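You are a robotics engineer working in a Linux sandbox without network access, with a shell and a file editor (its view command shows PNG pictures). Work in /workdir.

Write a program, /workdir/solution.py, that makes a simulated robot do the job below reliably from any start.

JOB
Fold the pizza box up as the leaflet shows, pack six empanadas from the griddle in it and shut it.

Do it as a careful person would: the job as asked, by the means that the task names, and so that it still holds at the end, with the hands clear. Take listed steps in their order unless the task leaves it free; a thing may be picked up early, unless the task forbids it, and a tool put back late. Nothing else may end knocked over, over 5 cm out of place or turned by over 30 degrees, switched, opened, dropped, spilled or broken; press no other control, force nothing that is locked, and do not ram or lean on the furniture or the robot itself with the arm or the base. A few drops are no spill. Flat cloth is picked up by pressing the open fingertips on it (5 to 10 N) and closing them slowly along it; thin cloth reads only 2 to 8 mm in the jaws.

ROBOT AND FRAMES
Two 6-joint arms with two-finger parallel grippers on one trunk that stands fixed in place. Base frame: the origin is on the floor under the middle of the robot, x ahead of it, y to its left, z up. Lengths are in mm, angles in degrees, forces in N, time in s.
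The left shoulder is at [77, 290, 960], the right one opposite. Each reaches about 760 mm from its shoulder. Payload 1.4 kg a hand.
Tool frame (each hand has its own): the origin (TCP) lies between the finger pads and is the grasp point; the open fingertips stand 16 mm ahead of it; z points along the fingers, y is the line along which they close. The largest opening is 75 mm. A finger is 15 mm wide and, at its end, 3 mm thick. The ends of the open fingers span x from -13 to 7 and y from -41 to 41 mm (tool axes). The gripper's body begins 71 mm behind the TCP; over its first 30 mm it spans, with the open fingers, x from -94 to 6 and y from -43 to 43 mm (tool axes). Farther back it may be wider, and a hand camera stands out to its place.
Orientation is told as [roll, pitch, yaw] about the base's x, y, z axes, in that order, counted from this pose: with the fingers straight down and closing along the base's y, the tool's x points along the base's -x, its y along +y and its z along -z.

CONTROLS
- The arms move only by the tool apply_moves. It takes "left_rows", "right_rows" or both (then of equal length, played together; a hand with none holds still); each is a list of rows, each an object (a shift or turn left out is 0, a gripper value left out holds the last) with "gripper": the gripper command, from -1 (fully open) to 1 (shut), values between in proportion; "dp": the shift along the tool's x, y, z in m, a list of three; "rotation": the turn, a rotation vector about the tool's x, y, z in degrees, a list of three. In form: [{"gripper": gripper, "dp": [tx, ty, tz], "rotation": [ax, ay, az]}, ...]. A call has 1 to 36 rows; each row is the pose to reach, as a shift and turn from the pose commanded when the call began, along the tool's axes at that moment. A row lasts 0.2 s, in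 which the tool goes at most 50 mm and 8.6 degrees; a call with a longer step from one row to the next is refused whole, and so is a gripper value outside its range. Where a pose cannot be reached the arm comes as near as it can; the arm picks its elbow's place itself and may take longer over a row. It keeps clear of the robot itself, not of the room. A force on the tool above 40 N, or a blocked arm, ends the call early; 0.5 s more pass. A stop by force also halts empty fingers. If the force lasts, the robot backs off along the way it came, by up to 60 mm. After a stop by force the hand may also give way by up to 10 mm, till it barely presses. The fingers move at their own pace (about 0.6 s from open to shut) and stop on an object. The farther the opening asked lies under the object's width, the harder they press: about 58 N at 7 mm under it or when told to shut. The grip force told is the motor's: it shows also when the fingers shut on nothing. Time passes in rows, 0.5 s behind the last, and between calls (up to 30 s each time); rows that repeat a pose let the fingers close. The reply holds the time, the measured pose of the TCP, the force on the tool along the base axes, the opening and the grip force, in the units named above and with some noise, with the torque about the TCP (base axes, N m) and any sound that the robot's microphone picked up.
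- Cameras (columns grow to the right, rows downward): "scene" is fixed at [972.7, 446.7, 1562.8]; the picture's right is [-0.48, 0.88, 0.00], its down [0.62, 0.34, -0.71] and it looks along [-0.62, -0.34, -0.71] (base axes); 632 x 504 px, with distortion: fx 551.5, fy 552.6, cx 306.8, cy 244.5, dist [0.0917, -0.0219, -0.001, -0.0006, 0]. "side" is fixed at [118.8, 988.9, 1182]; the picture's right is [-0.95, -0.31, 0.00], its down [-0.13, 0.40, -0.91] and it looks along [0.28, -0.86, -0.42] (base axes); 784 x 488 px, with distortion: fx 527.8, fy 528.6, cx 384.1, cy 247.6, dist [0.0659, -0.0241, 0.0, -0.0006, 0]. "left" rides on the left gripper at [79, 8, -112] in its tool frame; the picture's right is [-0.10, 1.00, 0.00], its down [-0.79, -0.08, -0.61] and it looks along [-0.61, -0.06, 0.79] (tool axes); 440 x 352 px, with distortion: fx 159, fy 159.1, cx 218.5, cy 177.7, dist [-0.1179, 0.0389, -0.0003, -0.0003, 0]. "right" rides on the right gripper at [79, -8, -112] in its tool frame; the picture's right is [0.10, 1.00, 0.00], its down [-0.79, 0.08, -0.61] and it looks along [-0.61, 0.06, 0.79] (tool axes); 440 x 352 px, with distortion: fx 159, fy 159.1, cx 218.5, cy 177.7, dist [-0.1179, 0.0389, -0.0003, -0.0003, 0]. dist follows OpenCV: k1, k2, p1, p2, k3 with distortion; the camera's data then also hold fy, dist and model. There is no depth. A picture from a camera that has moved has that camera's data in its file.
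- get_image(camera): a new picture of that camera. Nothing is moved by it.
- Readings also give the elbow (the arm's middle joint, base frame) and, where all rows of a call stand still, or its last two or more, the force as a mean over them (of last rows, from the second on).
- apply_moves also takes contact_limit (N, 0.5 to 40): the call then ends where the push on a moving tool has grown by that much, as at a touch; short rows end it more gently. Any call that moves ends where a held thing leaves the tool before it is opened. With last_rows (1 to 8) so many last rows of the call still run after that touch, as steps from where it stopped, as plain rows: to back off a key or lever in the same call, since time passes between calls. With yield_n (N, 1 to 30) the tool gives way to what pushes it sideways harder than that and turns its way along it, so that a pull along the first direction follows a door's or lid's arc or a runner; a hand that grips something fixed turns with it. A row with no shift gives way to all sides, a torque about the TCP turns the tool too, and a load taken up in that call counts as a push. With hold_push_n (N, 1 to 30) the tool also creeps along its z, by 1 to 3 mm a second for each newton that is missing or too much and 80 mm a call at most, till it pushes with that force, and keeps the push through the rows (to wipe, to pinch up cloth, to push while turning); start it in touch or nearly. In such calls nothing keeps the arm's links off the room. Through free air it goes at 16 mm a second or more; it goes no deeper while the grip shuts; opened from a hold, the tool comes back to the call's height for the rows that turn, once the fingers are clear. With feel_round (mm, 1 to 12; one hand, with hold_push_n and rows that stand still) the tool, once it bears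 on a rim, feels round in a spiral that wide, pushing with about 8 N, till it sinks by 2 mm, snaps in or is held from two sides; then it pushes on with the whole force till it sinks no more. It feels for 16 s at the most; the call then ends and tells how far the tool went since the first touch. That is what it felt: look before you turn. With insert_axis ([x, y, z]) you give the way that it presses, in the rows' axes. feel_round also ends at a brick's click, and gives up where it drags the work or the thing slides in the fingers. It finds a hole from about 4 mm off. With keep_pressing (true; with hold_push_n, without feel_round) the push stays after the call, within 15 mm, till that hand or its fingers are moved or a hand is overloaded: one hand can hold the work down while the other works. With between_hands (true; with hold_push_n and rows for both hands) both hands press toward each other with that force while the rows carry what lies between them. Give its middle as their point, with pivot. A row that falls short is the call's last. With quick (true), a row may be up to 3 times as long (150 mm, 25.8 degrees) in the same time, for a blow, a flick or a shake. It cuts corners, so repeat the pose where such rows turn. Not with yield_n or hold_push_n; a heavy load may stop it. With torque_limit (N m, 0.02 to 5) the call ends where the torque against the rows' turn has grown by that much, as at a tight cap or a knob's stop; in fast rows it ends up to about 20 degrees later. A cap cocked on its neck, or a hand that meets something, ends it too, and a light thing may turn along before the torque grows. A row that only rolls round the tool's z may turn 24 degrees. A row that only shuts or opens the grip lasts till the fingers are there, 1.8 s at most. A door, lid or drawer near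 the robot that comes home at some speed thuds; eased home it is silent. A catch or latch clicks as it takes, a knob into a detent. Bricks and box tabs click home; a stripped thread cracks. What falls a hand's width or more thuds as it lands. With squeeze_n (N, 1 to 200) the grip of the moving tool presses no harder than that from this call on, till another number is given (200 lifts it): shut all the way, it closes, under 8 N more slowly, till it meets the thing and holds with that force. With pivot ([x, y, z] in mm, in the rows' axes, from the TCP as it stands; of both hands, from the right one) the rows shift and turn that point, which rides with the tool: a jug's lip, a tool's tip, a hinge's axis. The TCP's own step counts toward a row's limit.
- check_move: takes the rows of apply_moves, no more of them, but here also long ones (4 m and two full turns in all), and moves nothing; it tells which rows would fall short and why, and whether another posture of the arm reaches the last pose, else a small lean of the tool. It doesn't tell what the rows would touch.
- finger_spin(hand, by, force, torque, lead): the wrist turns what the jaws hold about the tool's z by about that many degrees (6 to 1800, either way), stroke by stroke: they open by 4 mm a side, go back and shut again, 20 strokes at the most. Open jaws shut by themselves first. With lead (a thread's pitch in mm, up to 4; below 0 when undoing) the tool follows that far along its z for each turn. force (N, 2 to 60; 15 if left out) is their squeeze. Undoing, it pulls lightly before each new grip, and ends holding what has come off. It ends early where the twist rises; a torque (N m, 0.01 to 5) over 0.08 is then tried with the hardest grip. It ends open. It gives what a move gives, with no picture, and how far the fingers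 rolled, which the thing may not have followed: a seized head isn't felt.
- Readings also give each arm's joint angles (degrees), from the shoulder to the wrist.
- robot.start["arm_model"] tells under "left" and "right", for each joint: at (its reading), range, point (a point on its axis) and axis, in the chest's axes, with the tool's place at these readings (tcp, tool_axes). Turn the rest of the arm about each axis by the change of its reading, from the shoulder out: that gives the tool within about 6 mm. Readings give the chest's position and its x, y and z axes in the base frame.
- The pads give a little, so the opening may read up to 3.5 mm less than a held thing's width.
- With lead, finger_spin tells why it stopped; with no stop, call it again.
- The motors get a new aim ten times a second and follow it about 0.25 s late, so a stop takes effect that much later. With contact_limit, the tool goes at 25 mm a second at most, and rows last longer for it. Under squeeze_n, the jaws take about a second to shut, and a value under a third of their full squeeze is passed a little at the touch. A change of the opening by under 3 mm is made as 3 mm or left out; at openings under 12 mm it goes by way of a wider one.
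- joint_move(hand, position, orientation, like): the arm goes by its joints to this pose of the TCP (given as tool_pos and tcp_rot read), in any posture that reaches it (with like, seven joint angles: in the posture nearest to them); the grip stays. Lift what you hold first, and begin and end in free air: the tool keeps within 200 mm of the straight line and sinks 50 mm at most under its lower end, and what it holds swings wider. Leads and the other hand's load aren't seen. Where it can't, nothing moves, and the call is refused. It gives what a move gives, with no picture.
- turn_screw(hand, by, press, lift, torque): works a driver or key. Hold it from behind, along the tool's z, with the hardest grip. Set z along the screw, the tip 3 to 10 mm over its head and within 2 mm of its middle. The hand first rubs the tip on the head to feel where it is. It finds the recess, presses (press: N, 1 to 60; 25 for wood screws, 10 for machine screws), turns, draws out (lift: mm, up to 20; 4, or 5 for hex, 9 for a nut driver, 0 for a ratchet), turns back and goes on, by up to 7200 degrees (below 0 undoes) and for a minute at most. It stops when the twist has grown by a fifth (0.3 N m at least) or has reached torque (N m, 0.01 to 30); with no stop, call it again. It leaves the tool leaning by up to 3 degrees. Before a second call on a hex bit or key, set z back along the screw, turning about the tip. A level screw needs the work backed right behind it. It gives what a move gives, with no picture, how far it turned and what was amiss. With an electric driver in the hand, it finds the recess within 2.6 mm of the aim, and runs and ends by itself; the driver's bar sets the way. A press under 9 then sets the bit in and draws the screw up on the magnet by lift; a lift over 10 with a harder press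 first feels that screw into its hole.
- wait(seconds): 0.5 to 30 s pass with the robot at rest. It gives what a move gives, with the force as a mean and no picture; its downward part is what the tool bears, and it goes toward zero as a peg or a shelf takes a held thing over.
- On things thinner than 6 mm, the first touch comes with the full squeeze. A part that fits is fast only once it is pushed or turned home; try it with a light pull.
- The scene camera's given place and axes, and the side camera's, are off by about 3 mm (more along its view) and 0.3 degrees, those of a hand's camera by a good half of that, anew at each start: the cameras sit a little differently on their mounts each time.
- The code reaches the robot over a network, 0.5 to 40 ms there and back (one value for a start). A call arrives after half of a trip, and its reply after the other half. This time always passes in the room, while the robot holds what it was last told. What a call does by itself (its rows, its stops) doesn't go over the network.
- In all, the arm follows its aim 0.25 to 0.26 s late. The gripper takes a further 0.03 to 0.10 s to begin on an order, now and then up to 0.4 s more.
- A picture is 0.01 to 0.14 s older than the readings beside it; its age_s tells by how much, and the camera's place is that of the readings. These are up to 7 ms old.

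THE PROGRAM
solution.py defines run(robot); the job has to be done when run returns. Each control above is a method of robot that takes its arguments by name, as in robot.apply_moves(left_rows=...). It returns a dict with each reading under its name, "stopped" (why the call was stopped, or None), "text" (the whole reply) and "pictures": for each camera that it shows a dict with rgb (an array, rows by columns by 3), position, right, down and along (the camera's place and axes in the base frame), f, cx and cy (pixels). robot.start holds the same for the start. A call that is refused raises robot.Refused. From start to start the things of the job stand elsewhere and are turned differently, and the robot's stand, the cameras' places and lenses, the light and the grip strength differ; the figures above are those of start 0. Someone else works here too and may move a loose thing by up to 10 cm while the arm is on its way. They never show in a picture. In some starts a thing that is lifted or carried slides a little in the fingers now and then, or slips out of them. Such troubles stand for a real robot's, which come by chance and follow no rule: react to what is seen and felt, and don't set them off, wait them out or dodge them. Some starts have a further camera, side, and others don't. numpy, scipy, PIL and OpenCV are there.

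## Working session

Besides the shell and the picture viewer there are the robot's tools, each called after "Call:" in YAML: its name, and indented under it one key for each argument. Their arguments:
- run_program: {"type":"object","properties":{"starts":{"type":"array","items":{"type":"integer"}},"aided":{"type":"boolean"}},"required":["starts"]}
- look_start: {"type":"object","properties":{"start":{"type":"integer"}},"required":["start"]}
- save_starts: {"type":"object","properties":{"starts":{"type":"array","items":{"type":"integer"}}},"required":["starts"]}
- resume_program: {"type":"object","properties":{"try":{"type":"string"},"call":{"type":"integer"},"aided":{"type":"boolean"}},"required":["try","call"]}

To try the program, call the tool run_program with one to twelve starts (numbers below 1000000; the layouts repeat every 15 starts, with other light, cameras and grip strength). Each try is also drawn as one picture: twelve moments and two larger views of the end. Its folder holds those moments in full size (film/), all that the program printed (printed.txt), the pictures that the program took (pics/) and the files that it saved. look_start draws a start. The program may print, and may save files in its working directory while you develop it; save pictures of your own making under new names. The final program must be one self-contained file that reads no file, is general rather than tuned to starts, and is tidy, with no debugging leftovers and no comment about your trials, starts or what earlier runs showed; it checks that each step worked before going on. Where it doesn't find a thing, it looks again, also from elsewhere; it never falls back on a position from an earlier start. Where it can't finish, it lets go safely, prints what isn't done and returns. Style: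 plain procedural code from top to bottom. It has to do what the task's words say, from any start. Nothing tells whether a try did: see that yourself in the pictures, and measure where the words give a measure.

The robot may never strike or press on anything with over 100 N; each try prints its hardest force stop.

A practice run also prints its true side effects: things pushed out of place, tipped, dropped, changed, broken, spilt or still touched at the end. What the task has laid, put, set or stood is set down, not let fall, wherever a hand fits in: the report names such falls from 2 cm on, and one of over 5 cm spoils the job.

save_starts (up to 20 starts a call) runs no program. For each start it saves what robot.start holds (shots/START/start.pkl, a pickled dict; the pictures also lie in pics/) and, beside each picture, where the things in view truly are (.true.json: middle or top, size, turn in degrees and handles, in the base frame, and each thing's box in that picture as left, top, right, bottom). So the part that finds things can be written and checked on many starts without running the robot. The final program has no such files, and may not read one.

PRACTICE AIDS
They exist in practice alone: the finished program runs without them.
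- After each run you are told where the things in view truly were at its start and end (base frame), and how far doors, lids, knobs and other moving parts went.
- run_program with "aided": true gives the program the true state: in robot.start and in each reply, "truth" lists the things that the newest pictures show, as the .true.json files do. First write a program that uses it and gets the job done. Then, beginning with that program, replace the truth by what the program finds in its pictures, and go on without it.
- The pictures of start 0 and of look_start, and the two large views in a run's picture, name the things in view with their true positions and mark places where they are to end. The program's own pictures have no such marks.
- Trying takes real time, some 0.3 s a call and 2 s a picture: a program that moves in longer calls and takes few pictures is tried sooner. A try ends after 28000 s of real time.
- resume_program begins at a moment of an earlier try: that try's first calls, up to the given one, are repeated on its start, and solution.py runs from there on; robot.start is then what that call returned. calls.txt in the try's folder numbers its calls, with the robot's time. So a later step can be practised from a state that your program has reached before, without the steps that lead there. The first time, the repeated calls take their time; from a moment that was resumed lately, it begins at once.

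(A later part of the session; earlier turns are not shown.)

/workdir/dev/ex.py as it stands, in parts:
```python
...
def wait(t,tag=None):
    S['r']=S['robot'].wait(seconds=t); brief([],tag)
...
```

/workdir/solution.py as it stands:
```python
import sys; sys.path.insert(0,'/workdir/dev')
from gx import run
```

Call:
run_program:
  starts: [5]
  aided: true

```text
start 5: the program crashed; ended at 5 s after 5 calls; force stops 0; side effects: none; picture: runs/113_start5/film.png
truly, at the start (base frame, mm): pizza box middle [398.0, 165.0, 741.0], turned -4.0 degrees; empanada middle [352.0, -120.0, 757.0], turned 154.0 degrees; pizza box inside top [398.0, 167.0, 743.0], turned -4.0 degrees; empanada middle [507.0, -276.0, 757.0], turned 160.0 degrees; empanada middle [446.0, -163.0, 757.0], turned 162.0 degrees; empanada middle [539.0, -205.0, 757.0], turned 151.0 degrees; empanada middle [413.0, -234.0, 757.0], turned 153.0 degrees; empanada middle [320.0, -191.0, 757.0], turned 161.0 degrees; pizza box left front ear middle [261.0, 48.0, 741.0], turned to -0.0 degrees (shut 90.0, open 0.0); pizza box front wall middle [388.0, 38.0, 741.0], turned to -0.0 degrees (shut 90.0, open 0.0); pizza box left side middle [271.0, 175.0, 741.0], turned to 0.0 degrees (shut 90.0, open 0.0); pizza box wall top middle [385.0, 9.0, 741.0], turned to -0.0 degrees (shut 90.0, open 0.0); pizza box inner wall middle [383.0, -19.0, 741.0], turned to -0.0 degrees (shut 90.0, open 0.0); griddle middle [430.0, -197.0, 745.0], turned 66.0 degrees; pizza box right front ear middle [514.0, 28.0, 741.0], turned to -0.0 degrees (shut 90.0, open 0.0); pizza box left back ear middle [281.0, 301.0, 741.0], turned to 0.0 degrees (shut 90.0, open 0.0)
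truly, at the end (base frame, mm): pizza box middle [398.0, 165.0, 741.0], turned -4.0 degrees; empanada middle [352.0, -120.0, 757.0], turned 154.0 degrees; pizza box inside top [398.0, 167.0, 743.0], turned -4.0 degrees; empanada middle [507.0, -276.0, 757.0], turned 160.0 degrees; empanada middle [446.0, -163.0, 757.0], turned 162.0 degrees; empanada middle [539.0, -205.0, 757.0], turned 151.0 degrees; empanada middle [413.0, -234.0, 757.0], turned 153.0 degrees; empanada middle [320.0, -191.0, 757.0], turned 161.0 degrees; pizza box left front ear middle [261.0, 48.0, 741.0], turned to -0.0 degrees (shut 90.0, open 0.0); pizza box front wall middle [388.0, 38.0, 741.0], turned to -0.0 degrees (shut 90.0, open 0.0); pizza box left side middle [271.0, 175.0, 741.0], turned to 0.0 degrees (shut 90.0, open 0.0); pizza box wall top middle [385.0, 9.0, 741.0], turned to -0.0 degrees (shut 90.0, open 0.0); pizza box inner wall middle [383.0, -19.0, 741.0], turned to -0.0 degrees (shut 90.0, open 0.0); griddle middle [430.0, -197.0, 745.0], turned 66.0 degrees; pizza box right front ear middle [514.0, 28.0, 741.0], turned to -0.0 degrees (shut 90.0, open 0.0); pizza box left back ear middle [281.0, 301.0, 741.0], turned to 0.0 degrees (shut 90.0, open 0.0)
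truly, parts that move: pizza box left front ear turns from 90 (shut) to 0 (open) degrees: -0 at the start, -0 to -0 on the way, -0 at the end; pizza box front wall turns from 90 (shut) to 0 (open) degrees: -0 at the start, -0 to -0 on the way, -0 at the end; pizza box left side turns from 90 (shut) to 0 (open) degrees: 0 at the start, 0 to 0 on the way, 0 at the end; pizza box wall top turns from 90 (shut) to 0 (open) degrees: -0 at the start, -0 to -0 on the way, -0 at the end; pizza box inner wall turns from 90 (shut) to 0 (open) degrees: -0 at the start, -0 to -0 on the way, -0 at the end; pizza box right front ear turns from 90 (shut) to 0 (open) degrees: -0 at the start, -0 to -0 on the way, -0 at the end; pizza box left back ear turns from 90 (shut) to 0 (open) degrees: 0 at the start, 0 to 0 on the way, 0 at the end
Traceback (most recent call last):
  File "/workdir/dev/gx.py", line 15, in run
    out.append('%.2f:%.1f'%(r['clock']-t0,r['right_gripper_width']))
                            ~^^^^^^^^^
KeyError: 'clock'
```

```bash
cd /workdir; cat runs/113_start5/log.txt | cut -c1-330
```

```text
['stopped', 'text', 'every row is in reach', 'truth', 'pictures'] every row is in reach
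```

```bash
cd /workdir; cat > dev/gx.py <<'E'
import time,numpy as np
def run(robot):
    f=open('log.txt','w',buffering=1)
    def g(w,**k):
        return robot.apply_moves(right_rows=[dict(gripper=1-w/37.5,**k)],squeeze_n=7.9)
    print(list(robot.get_image(camera='right').keys()),file=f)
    for w0,ask in ((52,42.3),(52,41),(52,43.5),(62,42.3)):
        for i in range(4):
            g(w0); r=robot.wait(seconds=.5); t0=r['clock']; out=['%.1f'%r['right_gripper_width']]
            r=g(ask,dp=[0,0,.001*(-1)**i]); out.append('%.2f:%.1f'%(r['clock']-t0,r['right_gripper_width']))
            for k in range(4):
                r=robot.wait(seconds=.5); out.append('%.2f:%.1f'%(r['clock']-t0,r['right_gripper_width']))
            print('dp',w0,ask,*out,file=f)
    for w0,ask in [(52,a) for a in (44,43.5,43,42.3,41.7,41,40.3,39.5)]+[(62,42.3),(62,41),(47,42.3),(47,41)]:
        out=[]
        for i in range(14):
            r=g(w0); t0=r['clock']; a=r['right_gripper_width']
            r=g(ask); b,t=r['right_gripper_width'],r['clock']-t0; r=robot.wait(seconds=.5)
            out.append('%.0f>%.1f,%.1f(%.1f)'%(a,b,r['right_gripper_width'],t))
        print(w0,ask,*out,file=f)
E
```

```text
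(no output)
```

Call:
run_program:
  starts: [5]
  aided: true

```text
start 5: the program ran to its end; ended at 638 s after 617 calls; force stops 0; side effects: none; picture: runs/114_start5/film.png
truly, at the start (base frame, mm): pizza box middle [398.0, 165.0, 741.0], turned -4.0 degrees; empanada middle [352.0, -120.0, 757.0], turned 154.0 degrees; pizza box inside top [398.0, 167.0, 743.0], turned -4.0 degrees; empanada middle [507.0, -276.0, 757.0], turned 160.0 degrees; empanada middle [446.0, -163.0, 757.0], turned 162.0 degrees; empanada middle [539.0, -205.0, 757.0], turned 151.0 degrees; empanada middle [413.0, -234.0, 757.0], turned 153.0 degrees; empanada middle [320.0, -191.0, 757.0], turned 161.0 degrees; pizza box left front ear middle [261.0, 48.0, 741.0], turned to -0.0 degrees (shut 90.0, open 0.0); pizza box front wall middle [388.0, 38.0, 741.0], turned to -0.0 degrees (shut 90.0, open 0.0); pizza box left side middle [271.0, 175.0, 741.0], turned to 0.0 degrees (shut 90.0, open 0.0); pizza box wall top middle [385.0, 9.0, 741.0], turned to -0.0 degrees (shut 90.0, open 0.0); pizza box inner wall middle [383.0, -19.0, 741.0], turned to -0.0 degrees (shut 90.0, open 0.0); griddle middle [430.0, -197.0, 745.0], turned 66.0 degrees; pizza box right front ear middle [514.0, 28.0, 741.0], turned to -0.0 degrees (shut 90.0, open 0.0); pizza box left back ear middle [281.0, 301.0, 741.0], turned to 0.0 degrees (shut 90.0, open 0.0)
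truly, at the end (base frame, mm): pizza box middle [398.0, 165.0, 741.0], turned -4.0 degrees; empanada middle [352.0, -120.0, 757.0], turned 154.0 degrees; pizza box inside top [398.0, 167.0, 743.0], turned -4.0 degrees; empanada middle [507.0, -276.0, 757.0], turned 160.0 degrees; empanada middle [446.0, -163.0, 757.0], turned 162.0 degrees; empanada middle [539.0, -205.0, 757.0], turned 151.0 degrees; empanada middle [413.0, -234.0, 757.0], turned 153.0 degrees; empanada middle [320.0, -191.0, 757.0], turned 161.0 degrees; pizza box left front ear middle [261.0, 48.0, 741.0], turned to -0.0 degrees (shut 90.0, open 0.0); pizza box front wall middle [388.0, 38.0, 741.0], turned to -0.0 degrees (shut 90.0, open 0.0); pizza box left side middle [271.0, 175.0, 741.0], turned to 0.0 degrees (shut 90.0, open 0.0); pizza box wall top middle [385.0, 9.0, 741.0], turned to -0.0 degrees (shut 90.0, open 0.0); pizza box inner wall middle [383.0, -19.0, 741.0], turned to -0.0 degrees (shut 90.0, open 0.0); griddle middle [430.0, -197.0, 745.0], turned 66.0 degrees; pizza box right front ear middle [514.0, 28.0, 741.0], turned to -0.0 degrees (shut 90.0, open 0.0); pizza box left back ear middle [281.0, 301.0, 741.0], turned to 0.0 degrees (shut 90.0, open 0.0)
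truly, parts that move: pizza box left front ear turns from 90 (shut) to 0 (open) degrees: -0 at the start, -0 to -0 on the way, -0 at the end; pizza box front wall turns from 90 (shut) to 0 (open) degrees: -0 at the start, -0 to -0 on the way, -0 at the end; pizza box left side turns from 90 (shut) to 0 (open) degrees: 0 at the start, 0 to 0 on the way, 0 at the end; pizza box wall top turns from 90 (shut) to 0 (open) degrees: -0 at the start, -0 to -0 on the way, -0 at the end; pizza box inner wall turns from 90 (shut) to 0 (open) degrees: -0 at the start, -0 to -0 on the way, -0 at the end; pizza box right front ear turns from 90 (shut) to 0 (open) degrees: -0 at the start, -0 to -0 on the way, -0 at the end; pizza box left back ear turns from 90 (shut) to 0 (open) degrees: 0 at the start, 0 to 0 on the way, 0 at the end
```

```bash
cd /workdir; cat runs/114_start5/log.txt | cut -c1-330
```

```text
['stopped', 'text', 'taken', 'truth', 'pictures']
dp 52 42.3 51.0 1.20:44.0 2.20:44.0 3.30:44.0 4.30:44.0 5.30:44.0
dp 52 42.3 52.0 1.20:43.0 2.20:43.0 3.20:43.0 4.30:43.0 5.30:43.0
dp 52 42.3 52.2 1.20:43.0 2.20:43.0 3.20:43.0 4.20:43.0 5.30:43.0
dp 52 42.3 52.2 1.20:42.1 2.20:42.1 3.20:42.1 4.30:42.1 5.30:42.1
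dp 52 41 52.2 0.80:40.3 1.80:40.3 2.80:40.3 3.80:40.3 4.80:40.3
dp 52 41 52.3 1.20:42.2 2.20:42.2 3.20:42.2 4.20:42.2 5.20:42.2
dp 52 41 52.3 0.70:43.4 1.70:40.3 2.70:40.3 3.70:40.3 4.70:40.3
dp 52 41 52.3 1.30:42.2 2.30:42.2 3.30:42.2 4.30:42.2 5.30:42.2
dp 52 43.5 52.3 1.30:43.8 2.30:43.8 3.30:43.8 4.30:43.8 5.30:43.8
dp 52 43.5 51.8 1.20:45.0 2.30:45.0 3.30:45.0 4.30:45.0 5.30:45.0
dp 52 43.5 51.8 1.20:45.0 2.20:45.0 3.20:45.0 4.30:45.0 5.30:45.0
dp 52 43.5 51.8 1.20:45.0 2.20:45.0 3.20:45.0 4.20:45.0 5.30:45.0
dp 62 42.3 61.9 0.70:51.8 1.70:42.9 2.70:42.9 3.70:42.9 4.70:42.9
dp 62 42.3 61.9 0.70:51.8 1.70:42.9 2.70:42.9 3.70:42.9 4.70:42.9
dp 62 42.3 61.9 1.50:42.9 2.50:42.9 3.50:42.9 4.50:42.9 5.50:42.9
dp 62 42.3 61.9 1.30:45.9 2.30:42.9 3.30:42.9 4.30:42.9 5.30:42.9
52 44 52>45.0,45.0(0.9) 52>45.0,45.0(0.9) 52>43.0,43.0(0.9) 52>45.1,45.1(1.2) 52>43.0,43.0(0.9) 52>45.1,45.1(1.2) 52>45.1,45.1(1.1) 52>45.1,45.1(1.1) 52>45.1,45.1(1.1) 52>43.0,43.0(1.1) 52>43.8,43.8(0.9) 52>45.8,45.8(0.9) 52>43.0,43.0(0.9) 52>45.1,45.1(1.1)
52 43.5 52>45.1,45.1(1.2) 52>43.0,43.0(1.1) 52>45.1,45.1(1.2) 52>45.1,45.1(1.1) 52>43.2,43.2(0.9) 52>45.1,45.1(1.3) 52>45.1,45.1(1.1) 52>43.4,43.4(0.9) 52>43.4,43.4(0.9) 52>45.3,45.3(1.2) 52>43.5,43.5(0.9) 52>44.6,44.6(1.2) 52>44.6,44.6(1.1) 52>44.6,44.6(1.1)
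52 43 52>42.6,42.6(0.9) 52>42.6,42.6(1.1) 52>42.6,42.6(1.1) 52>44.6,44.6(1.1) 52>43.2,43.2(0.9) 52>42.2,42.2(1.1) 52>42.2,42.2(1.1) 52>42.2,42.2(1.1) 52>42.2,42.2(1.2) 52>42.2,42.2(1.1) 52>42.2,42.2(1.1) 52>43.5,43.5(0.9) 52>42.6,42.6(1.1) 52>44.5,44.5(1.1)
52 42.3 52>43.2,43.2(1.1) 52>42.2,42.2(1.1) 52>43.2,43.2(1.1) 52>42.2,42.2(1.2) 52>42.2,42.2(1.1) 52>42.2,42.2(1.2) 52>43.2,43.2(0.9) 52>43.2,43.2(1.2) 52>42.2,42.2(1.1) 52>43.4,43.4(1.1) 52>43.4,43.4(1.1) 52>42.2,42.2(1.1) 52>43.4,43.4(1.2) 52>43.4,43.4(1.5)
52 41.7 52>43.4,43.4(1.2) 52>42.4,42.4(1.1) 52>43.5,43.5(1.1) 52>42.6,42.6(1.1) 52>42.6,42.6(1.1) 52>43.5,40.6(1.1) 52>42.6,42.6(1.1) 52>41.6,41.6(1.1) 52>41.6,41.6(1.1) 52>42.7,42.7(1.2) 52>42.7,42.7(1.1) 52>43.0,43.0(1.2) 52>43.0,43.0(1.3) 52>43.0,43.0(1.3)
52 41 52>41.9,41.9(1.1) 52>40.0,40.0(1.1) 52>40.2,40.2(1.1) 52>40.3,40.3(1.1) 52>42.4,42.4(1.4) 52>40.3,40.3(1.3) 52>42.4,42.4(1.4) 52>41.0,41.0(1.1) 52>40.2,40.2(1.1) 52>40.2,40.2(1.1) 52>42.1,42.1(1.3) 52>40.3,40.3(1.1) 52>40.3,40.3(1.1) 52>42.4,42.4(1.3)
52 40.3 52>39.4,39.4(1.3) 52>41.1,41.1(1.1) 52>40.3,40.3(1.3) 52>40.3,40.3(1.1) 52>40.3,40.3(1.3) 52>39.4,39.4(1.6) 52>41.1,41.1(1.1) 52>42.1,42.1(1.3) 52>40.2,40.2(1.1) 52>40.6,40.6(1.2) 52>39.7,39.7(1.3) 52>39.8,39.8(1.1) 52>39.8,39.8(1.1) 52>39.8,39.8(1.3)
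52 39.5 52>39.8,39.8(1.1) 52>40.0,40.0(1.3) 52>39.0,39.0(1.4) 52>39.0,39.0(1.3) 52>40.0,40.0(1.4) 52>40.2,40.2(1.1) 52>40.3,40.3(1.1) 52>40.3,40.3(1.1) 52>39.4,39.4(1.3) 52>39.4,39.4(1.3) 52>40.5,40.5(1.3) 52>39.5,39.5(1.1) 52>39.7,39.7(1.3) 52>38.7,38.7(1.4)
62 42.3 62>43.7,43.7(1.7) 62>43.7,43.7(2.0) 62>43.8,43.8(1.7) 62>41.4,41.4(1.7) 63>43.5,43.5(1.9) 63>43.5,43.5(1.9) 63>42.2,42.2(1.7) 62>43.2,43.2(1.7) 62>41.3,41.3(1.7) 62>41.6,41.6(1.7) 62>42.6,42.6(1.8) 62>42.6,42.6(1.7) 62>43.7,43.7(1.7) 62>43.7,43.7(1.7)
62 41 62>42.7,42.7(1.9) 62>42.7,42.7(1.9) 62>42.7,42.7(1.9) 62>40.6,40.6(1.7) 62>40.6,40.6(1.9) 62>41.0,41.0(1.7) 62>41.4,41.4(1.9) 63>41.4,41.4(2.0) 63>41.6,41.6(1.7) 62>42.6,42.6(2.0) 62>40.6,40.6(1.7) 62>41.3,41.3(1.7) 62>41.4,41.4(1.7) 61>41.3,41.3(1.7)
47 42.3 47>43.2,43.2(0.9) 47>41.3,41.3(1.5) 47>41.3,41.3(0.9) 47>43.4,43.4(0.9) 47>41.3,41.3(0.9) 47>41.6,41.6(0.9) 47>43.5,43.5(0.9) 47>43.5,43.5(0.7) 47>42.6,42.6(0.9) 47>42.6,42.6(1.0) 47>43.5,43.5(0.7) 47>42.6,42.6(0.9) 47>43.5,43.5(0.7) 47>43.5,43.5(0.9)
47 41 47>40.6,40.6(0.9) 47>40.6,40.6(1.0) 47>40.8,40.8(0.7) 47>40.8,40.8(1.0) 47>41.1,41.1(0.7) 47>41.1,41.1(1.0) 47>41.1,41.1(0.7) 47>41.1,41.1(0.9) 47>41.1,41.1(0.7) 47>40.2,40.2(0.9) 47>41.8,41.8(0.9) 47>40.8,40.8(0.9) 47>40.8,40.8(1.0) 47>41.0,41.0(0.7)
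```

```bash
cd /workdir; ls runs | grep '^09[345]\|^08[4-6]'; for d in runs/09[45]*; do echo == $d; ls $d | head -8 | tr '\n' ' '; (cat $d/log.txt 2>/dev/null || cat $d/printed.txt) | grep -i 'res\|grip' | head -14 | cut -c1-200; done | head -120; grep -l 'squeeze_n' dev/*.py
```

```text
084_start6
085_start6
086_start6
093_start6
094_start6
095_start6
== runs/094_start6
calls.txt film film.png log.txt pics printed.txt solution.py == runs/095_start6
calls.txt film film.png log.txt pics printed.txt solution.py dev/crx.py
dev/empx.py
dev/f2.py
dev/f3.py
dev/f4.py
dev/fold.py
dev/front.py
dev/gx.py
```

```bash
cd /workdir; for r in 094 095; do echo "#### $r"; cat runs/${r}_start6/solution.py | head -40 | cut -c1-220; cat runs/${r}_start6/log.txt | cut -c1-260 | grep -v '^\.' | head -24; done
```

```text
#### 094
import sys,time; sys.path.insert(0,'/workdir/dev')
from f4 import *
def run(robot):
    begin(robot); h='right'; setbox([0,0],0)
    def g(w,e=0,**k):
        t=S['r']['clock']; r=S['r']=robot.apply_moves(right_rows=[dict(gripper=1-w/37.5,dp=[e,0,0])],**k); return r[h+'_gripper_width'],r['clock']-t
    mv('left',([350,300,200],ori(0),75))
    R=ori(3); P=np.array([359,-125,10.]); Y=lambda: min(empanadas(),key=lambda e:np.hypot(e['centre'][0]-359,e['centre'][1]+125))['centre'][1]
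    mv(h,(P+[0,0,50],R,55),squeeze_n=200); snap(h); mv(h,(P,R,55),step=15); plog(empanadas()[0])
    def setup(): mv(h,(P-[0,12,0],R,55),(P+[0,9,0],R,55),step=3); return Y()
    for w0,e,sq in((73,0,200),(61.4,1.5e-3,200),(58,0,200),(59,0,200),(73,0,2)):
        g(55,squeeze_n=sq); y=setup(); out=[]
        for i in range(25):
            a=g(w0,-e); b=g(55,e); S['r']=robot.wait(seconds=.5); d=Y()-y
            out.append('%.1f/%.1f(%.1f)%s'%(a[0],b[0],b[1],'*%.0f'%d if d>.5 else ''))
            if d>.5: y=setup()
        plog(w0,e,sq,*out)
{'name': 'empanada', 'centre': [358.0, -203.0, 757.0], 'size': [83.0, 43.0, 27.0], 'yaw': -6.0, 'tilt': 0, 'foot_top_z': [744.0, 771.0]}
73 0 200 72.8/55.0(0.9)*2 72.8/54.8(0.9)*1 72.8/54.8(0.9)*1 72.6/54.8(0.9) 72.6/54.8(0.9)*1 72.6/54.8(0.9)*1 72.6/54.8(1.0) 72.6/54.8(1.0) 72.6/54.8(0.9) 72.6/54.8(0.9) 72.6/54.8(0.9) 72.6/54.8(0.9) 72.6/54.8(0.9) 72.6/54.6(1.0) 72.6/54.6(1.0) 72.6/54.6(1.0) 7
61.4 0.0015 200 61.2/55.2(0.8)*2 61.2/55.2(1.2)*1 61.2/55.2(1.2)*1 61.2/55.2(0.7) 61.2/55.2(1.2)*1 61.2/55.2(0.7)*1 61.2/55.2(0.8)*2 61.2/55.2(1.2)*3 61.2/55.2(0.7) 61.2/55.2(1.2) 61.2/55.2(1.2) 61.2/55.2(1.3) 61.2/55.2(1.3) 61.2/55.2(0.7) 61.2/55.2(0.7) 61.2/
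58 0 200 58.3/55.2(0.7)*1 58.3/55.2(1.3) 58.3/55.2(1.2) 58.3/55.2(0.7) 58.3/55.2(1.2) 58.3/55.2(1.2) 58.3/55.2(0.8) 58.3/55.2(0.7) 58.3/55.2(0.7) 58.3/55.4(1.2) 58.3/55.4(1.2) 58.3/55.4(1.3)*1 58.3/55.4(1.2)*2 58.3/55.4(0.7)*3 58.3/55.4(0.7)*1 58.3/55.4(0.8)*1
59 0 200 59.4/54.6(0.9)*1 59.4/54.6(0.9)*1 59.4/54.6(0.8) 59.4/54.6(0.7)*1 59.4/54.6(1.0) 59.4/54.6(0.8) 59.4/54.6(1.0) 59.4/54.6(0.7) 59.4/54.6(0.9)*1 58.5/54.6(1.3)*1 58.5/54.6(1.3) 58.5/54.6(1.3) 58.5/54.6(1.3) 58.5/54.6(1.3) 58.5/54.6(1.2) 58.5/54.6(1.2) 5
73 0 2 72.6/53.7(1.7)*1 72.6/53.7(1.7) 72.6/53.7(1.7) 72.6/53.9(1.7) 72.8/53.9(1.7)*1 72.8/54.8(1.6) 72.6/54.8(1.5) 72.6/54.8(1.5)*1 72.6/53.7(1.7)*1 72.6/54.8(1.8)*1 72.6/53.7(1.7)*1 72.6/53.7(1.7) 72.6/54.8(1.7) 72.6/54.8(1.5) 72.8/53.9(1.7) 72.8/54.8(1.7) 7
#### 095
import sys,time; sys.path.insert(0,'/workdir/dev')
from f4 import *
from collections import Counter
def run(robot):
    begin(robot); h='right'; setbox([0,0],0)
    def g(w,n=1,**k):
        r=S['r']=robot.apply_moves(right_rows=[dict(gripper=1-w/37.5)]*n,**k); return r[h+'_gripper_width'],r[h+'_grasp_force'],'!' if r['stopped'] else ''
    def w8():
        r=S['r']=robot.wait(seconds=1); return r[h+'_gripper_width'],r[h+'_grasp_force']
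    mv('left',([350,300,200],ori(0),75))
    for k,(x,y,a,sq,w0,w) in enumerate(((359,-125,3,2,52,40.5),(358,-203,-6,4,52,40.5),(462,-127,-4,6,52,41),(460,-205,5,7.9,52,41),(565,-129,4,200,44.3,41.2),(563,-207,-3,7.9,50,40.3))):
        R=ori(a,0,-30*(k>1)); P=np.array([x+4*(k>1),y,11.])
        mv(h,(P+[0,0,50],R,60),squeeze_n=sq); snap(h); wait(.5)
        if not [e for e in empanadas() if np.hypot(e['centre'][0]-x,e['centre'][1]-y)<6]: plog(k,'moved'); continue
        mv(h,(P,R,60),step=15); C=Counter(); n=0
        for i in range(40):
            g(w0); a=g(w); b=w8(); C['%.1f/%.0f%s'%a+('>%.1f/%.0f'%b if abs(a[0]-b[0])>.3 or abs(a[1]-b[1])>1.5 else '')]+=1; n=(n+1)*(b[1]<.4)
            if n>2: break
        plog(k+1,sq,w0,w,'n',i+1,dict(C))
        mv(h,*[(P,R,60)]*2,(P+[0,0,50],R,60))
1 2 52 40.5 n 15 {'41.6/1': 1, '40.3/4': 2, '40.7/3': 2, '39.4/8!': 2, '40.7/3!': 1, '41.8/2': 1, '40.3/5!': 1, '40.0/4!': 2, '40.3/4!>40.7/0': 1, '38.7/0': 1, '39.8/0': 1}
2 4 52 40.5 n 40 {'40.5/4!': 3, '39.8/5': 2, '40.0/5': 5, '40.7/3': 3, '39.8/6': 2, '40.3/4': 3, '40.5/4': 8, '40.5/5': 6, '40.7/2': 1, '40.3/5': 3, '40.9/3': 1, '40.7/4': 1, '40.0/6': 1, '40.3/4!': 1}
3 6 52 41 n 40 {'39.6/4': 1, '40.3/3': 1, '40.0/4': 7, '40.5/2': 1, '40.9/2': 1, '40.0/5': 3, '40.3/5': 3, '40.3/4': 11, '40.7/3': 5, '40.9/3': 1, '40.7/2': 2, '40.5/4': 3, '39.8/5': 1}
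4 7.9 52 41 n 40 {'39.8/5': 1, '40.0/4': 2, '40.3/4': 4, '40.9/2': 1, '40.3/5': 7, '40.7/3': 3, '40.0/5': 3, '40.5/4': 9, '40.9/3': 5, '40.5/5': 4, '40.7/4': 1}
5 200 44.3 41.2 n 4 {'41.4/1': 1, '41.4/0': 3}
6 7.9 50 40.3 n 40 {'39.6/4': 1, '40.3/3!': 1, '39.8/6': 1, '39.6/7!': 1, '39.4/8!': 4, '39.6/8>39.2/7': 1, '40.7/3': 7, '40.5/12>39.4/6': 1, '39.8/5': 4, '40.7/4': 4, '40.3/11>39.4/7': 2, '40.5/4!': 2, '40.0/5': 1, '39.8/10>39.4/8': 1, '39.4/7!': 2, '40.5/3':
```

```bash
cd /workdir && ls && wc -l src/*.py main.py && cat src/h_pack.py
```

```text
__pycache__
build
dev
dry
ed.py
lg
main.py
pics
runs
shots
sm
solution.py
src
start0
   200 src/a_model.py
   333 src/b_sight.py
   163 src/c_motion.py
   140 src/d_survey.py
   253 src/e_flaps.py
   261 src/f_front.py
    11 src/g_wings.py
   189 src/h_pack.py
   151 src/i_lid.py
    37 src/z_run.py
  1738 main.py
  3476 total


# ---------------------------------------------------------------- finding the empanadas

EMPANADA = np.array(  # its hull: the crimped rim and the dome, the straight side toward -y
    [(39 * cos(t), -15 + 37 * sin(t), z) for t in range(-9, 190, 9) for z in (11, 16)] +
    [(a * cos(t), -4 + b * sin(t), z) for a, b, z in ((38.5, 17.5, 13), (35, 15, 22), (24.5, 9, 29)) for t in range(0, 360, 15)])


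def slopes(layer, half):
    """At each cell the direction in which the layer rises, fading where it rises by less than half."""
    gx, gy = (cv2.Sobel(layer, cv2.CV_32F, k, 1 - k) / 8 for k in (0, 1))
    return np.array([gx, gy]) / np.sqrt(gx * gx + gy * gy + half ** 2)


def spot_empanadas(shot, centre, reach, cell=2.5):
    """Match an empanada's golden outline all over this square. Returns score, x, y and heading of each match."""
    line, n = np.arange(-reach - 66, reach + 66.1, cell), int(60 / cell)
    grid = np.stack(np.meshgrid(line, line, indexing='ij'), -1) + centre[:2]
    rgb, shown = from_above(shot, 'rgb', 12, grid)
    shown = cv2.erode(shown.astype(np.float32), np.ones((5, 5)))
    gold = cv2.GaussianBlur(rgb[..., 0] - rgb[..., 2], None, 1.2 / cell)
    fields, gold = shown * slopes(gold, 4 * cell), shown * np.clip((gold - 40) / 45, 0, 1)
    eye = camera_of(shot, S['x'])[0]
    slant = (centre[:2] - eye[:2]) / (eye[2] - S['x'][2] - 20)
    headings, scores = np.arange(0, 360, 6), []
    for heading in headings:
        points = EMPANADA @ rz(heading).T
        hull = cv2.convexHull(np.rint(((points[:, :2] + slant * (points[:, 2:] - 12)) / cell + n) * 16).astype(np.int32))
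        inside = cv2.fillConvexPoly(np.zeros((2 * n + 1,) * 2, np.uint8), hull[:, 0, ::-1].copy(), 255, cv2.LINE_AA, 4)
        inside = cv2.GaussianBlur(inside.astype(np.float32), None, 1 / cell)
        kernels = slopes(inside, 90)
        match = sum(cv2.filter2D(field, -1, kernel) for field, kernel in zip(fields, kernels)) / np.hypot(*kernels).sum()
        gap = cell * cv2.distanceTransform((inside < 128).astype(np.uint8), cv2.DIST_L2, 5)
        ring = (abs(gap - 7) < 2.5).astype(np.float32)
        within, around = (cv2.filter2D(gold, -1, part / part.sum()) for part in (inside, ring))
        scores.append(match * np.maximum(0, within - 1.5 * around))
    scores, found = np.array(scores), []
    best = scores.max(0) * (abs(grid - centre[:2]).max(-1) <= reach)
    while best.max() > .2:
        i, j = np.unravel_index(best.argmax(), best.shape)
        near = scores[:, i - 1:i + 2, j - 1:j + 2]
        weight = np.maximum(0, near - .92 * near.max()) * (cos(headings - headings[near[:, 1, 1].argmax()]) > .8)[:, None, None]
        x, y = np.tensordot(weight.sum(0), grid[i - 1:i + 2, j - 1:j + 2], 2) / weight.sum()
        heading = atan(weight.sum((1, 2)) @ sin(headings), weight.sum((1, 2)) @ cos(headings))
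        found.append(vec(best[i, j], x, y, heading))
        best[np.linalg.norm((grid - (x, y)) @ rz(heading)[:2, :2] / (62, 36), axis=-1) < 1] = 0
    return found


def look_closely(e, view):
    """This empanada as seen from just above it, partly between the fingers. None if it is gone."""
    travel('right', view)
    shot = snap('right')
    shot['clear'][3:-3, 3:-3] = 1
    return next((other for other in spot_empanadas(shot, e[1:3], 40) if np.linalg.norm(other[1:3] - e[1:3]) < 15), None)


def empanadas_from(views, least=.3):
    """What the right hand sees from these places, each with the middle of the square to search."""
    found = []
    for view, centre, reach in views:
        travel('right', view)
        found += [e for e in spot_empanadas(snap('right'), centre, reach) if e[0] > least]
    found.sort(key=lambda e: -e[0])
    return [e for i, e in enumerate(found) if all(np.linalg.norm(e[1:3] - better[1:3]) > 30 for better in found[:i])]


def views_over_griddle(y):
    for x, z, pitch, middle in ((350, 200, -3, 270), (470, 200, -20, 470), (560, 170, -36, 620)):
        yield in_room((x, y, S['x'][2] + z), ori(0, 0, pitch), 75), vec(middle, y), 220


def place_in_box(e):
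    return to_box(vec(*e[1:3], S['x'][2]))[:2]


# ---------------------------------------------------------------- packing

SLOTS = [vec(u, v) for u in (-45, 45) for v in (-48, 2, 52)]
GRIP_HEIGHT, OVER_WALLS = 9, 66
OVER_BOX = at((-15, -10, 170), ori(5, 0, -17), 75)


def grip_for(e):
    """The fingertips' place in the box frame, the tool's heading and its pitch for taking this empanada."""
    P = vec(*place_in_box(e), GRIP_HEIGHT)

    def spare(heading, pitch):
        R = ori(heading, 0, pitch)
        camera = S['x'][:3] + box_frame()[1] @ (P + R @ vec(79, 0, -128))
        return min(camera[0] - 180, *(room(joints_for('right', at(P + z * UP, R))[0]) for z in (0, OVER_WALLS)))

    grips = [(heading, pitch) for pitch in (-30, -33, -22, -14, -6, 2, 9, 15) for heading in e[3] - S['x'][3] + vec(0, 180)]
    return (P, *max(grips, key=lambda grip: min(spare(*grip), 18)))


def gap_beside(e, others):
    """The room for a finger between this empanada and its nearest neighbour."""
    apart = [abs((other[1:3] - e[1:3]) @ rz(e[3])[:2, :2]) for other in others if other is not e]
    return min([40] + [across - 43 for along, across in apart if along < 55])


def holding():
    return S['reply']['right_grasp_force'] > 1.2


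def close_gently():
    """Close in on the empanada by steps, short of a squeeze that would dent it."""
    for width in (43.5, 42.3, 41.2, 40.3, 39.4, 38.4, 37.2):
        for ask in (52, width):
            call('apply_moves', right_rows=[dict(gripper=1 - ask / 37.5)], squeeze_n=7.9)
        dwell(.5)
        if S['reply']['right_grasp_force'] > 2.8:
            return
    raise Trouble('the jaws found no empanada')


def carry_to(P, R):
    """Lift the empanada just over the walls, take it to this place and set it down."""
    here = at(tip_of('right'), box_frame()[1].T @ true_pose('right', *read_pose('right'))[1])
    rise = GRIP_HEIGHT + OVER_WALLS - here['tip'][2]
    move('right', *[dict(here, tip=here['tip'] + share * rise * UP) for share in (.05, .2, 1)], step=20, carry_on=holding)
    travel('right', at(P + OVER_WALLS * UP, R), carry_on=holding)
    move('right', at(P + 8 * UP, R), at(P + 3 * UP, R), at(P, R), step=12, carry_on=holding)
    move('right', *[at(P, R, 52)] * 3, at(P + 100 * UP, R, 52), step=15)


def pack_one(e, slot, w):
    """Go down to the empanada, looking again on the way, and put it in the slot. False if it is gone."""
    P, heading, pitch = grip_for(e)
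    travel('right', at(P + 100 * UP, ori(heading, 0, pitch), w), squeeze_n=7.9)
    trail = np.zeros(3)
    for height in (OVER_WALLS, 36):
        view = at(P + height * UP - trail, ori(heading, 0, pitch), w)
        e = look_closely(e, view)
        if e is None:
            return False
        trail = tip_of('right') - view['tip']
        P, heading = vec(*place_in_box(e), GRIP_HEIGHT), heading + (e[3] - S['x'][3] - heading + 90) % 180 - 90
    R = ori(heading, 0, pitch)
    move('right', *[at(P + height * UP - trail, R, w) for height in (30, 20, 10, 4, 0)])
    close_gently()
    while pitch > -30 and (pitch > -10 and slot[0] > 0 or not reaches('right', at((*slot, 75), ori(0, 0, pitch)), spare=15)):
        pitch -= 2
    try:
        carry_to(vec(slot[0] - pitch / 12, slot[1], GRIP_HEIGHT), ori(0, 0, pitch))
    except Trouble:
        if holding():
            take_aim('right', *read_pose('right'))
            carry_to(P, R)
        raise
    return True


def in_slot(e, slot):
    return (abs(place_in_box(e) - slot) < (17, 15)).all() and abs(sin(e[3] - S['x'][3])) < .45


def pack():
    """Fill the slots, the near column first. One that slipped inside the box is laid straight."""
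    bring_to(best_place(vec(388, 58, 3), vec(10, 15, 4), [(u, -120) for u in (-90, 0, 90)]), (8, 10, 3))
    park('left')
    lying, tried, tidied, y = [], [], 0, -200
    for attempt in range(20):
        look('right', [OVER_BOX], reach=14)
        packed = empanadas_from([(OVER_BOX, S['x'][:2], 75)])
        astray = [e for e in packed if not any(in_slot(e, slot) for slot in SLOTS)][:3 - tidied]
        if len(packed) >= 6 and not astray:
            return
        if not lying and not astray:
            lying = [e for e in empanadas_from(views_over_griddle(y), .37 - .008 * attempt) if abs(place_in_box(e)).max() > HALF]
            lying = sorted(lying[:6 - len(packed)], key=lambda e: e[1] + 400 * (gap_beside(e, lying) < 12) +
                           200 * sum(np.linalg.norm(e[1:3] - spot) < 20 for spot in tried))
            y = np.mean([e[2] for e in lying]) if lying else -200 + 90 * (-1) ** attempt
        if not lying and not astray:
            continue
        tidied += bool(astray)
        e, others = (astray[0], packed) if astray else (lying.pop(0), lying)
        tried.append(e[1:3])
        taken = [place_in_box(other) for other in packed if other is not e]
        slot = max(SLOTS, key=lambda slot: min([1] + [(abs(p - slot) / (78, 40)).max() for p in taken]))
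        try:
            if not pack_one(e, slot, np.clip(38 + gap_beside(e, others), 52, 62)):
                lying = []
        except Trouble:
            back_off()
            lying = []
    raise Trouble('not all six empanadas are in the box')
```

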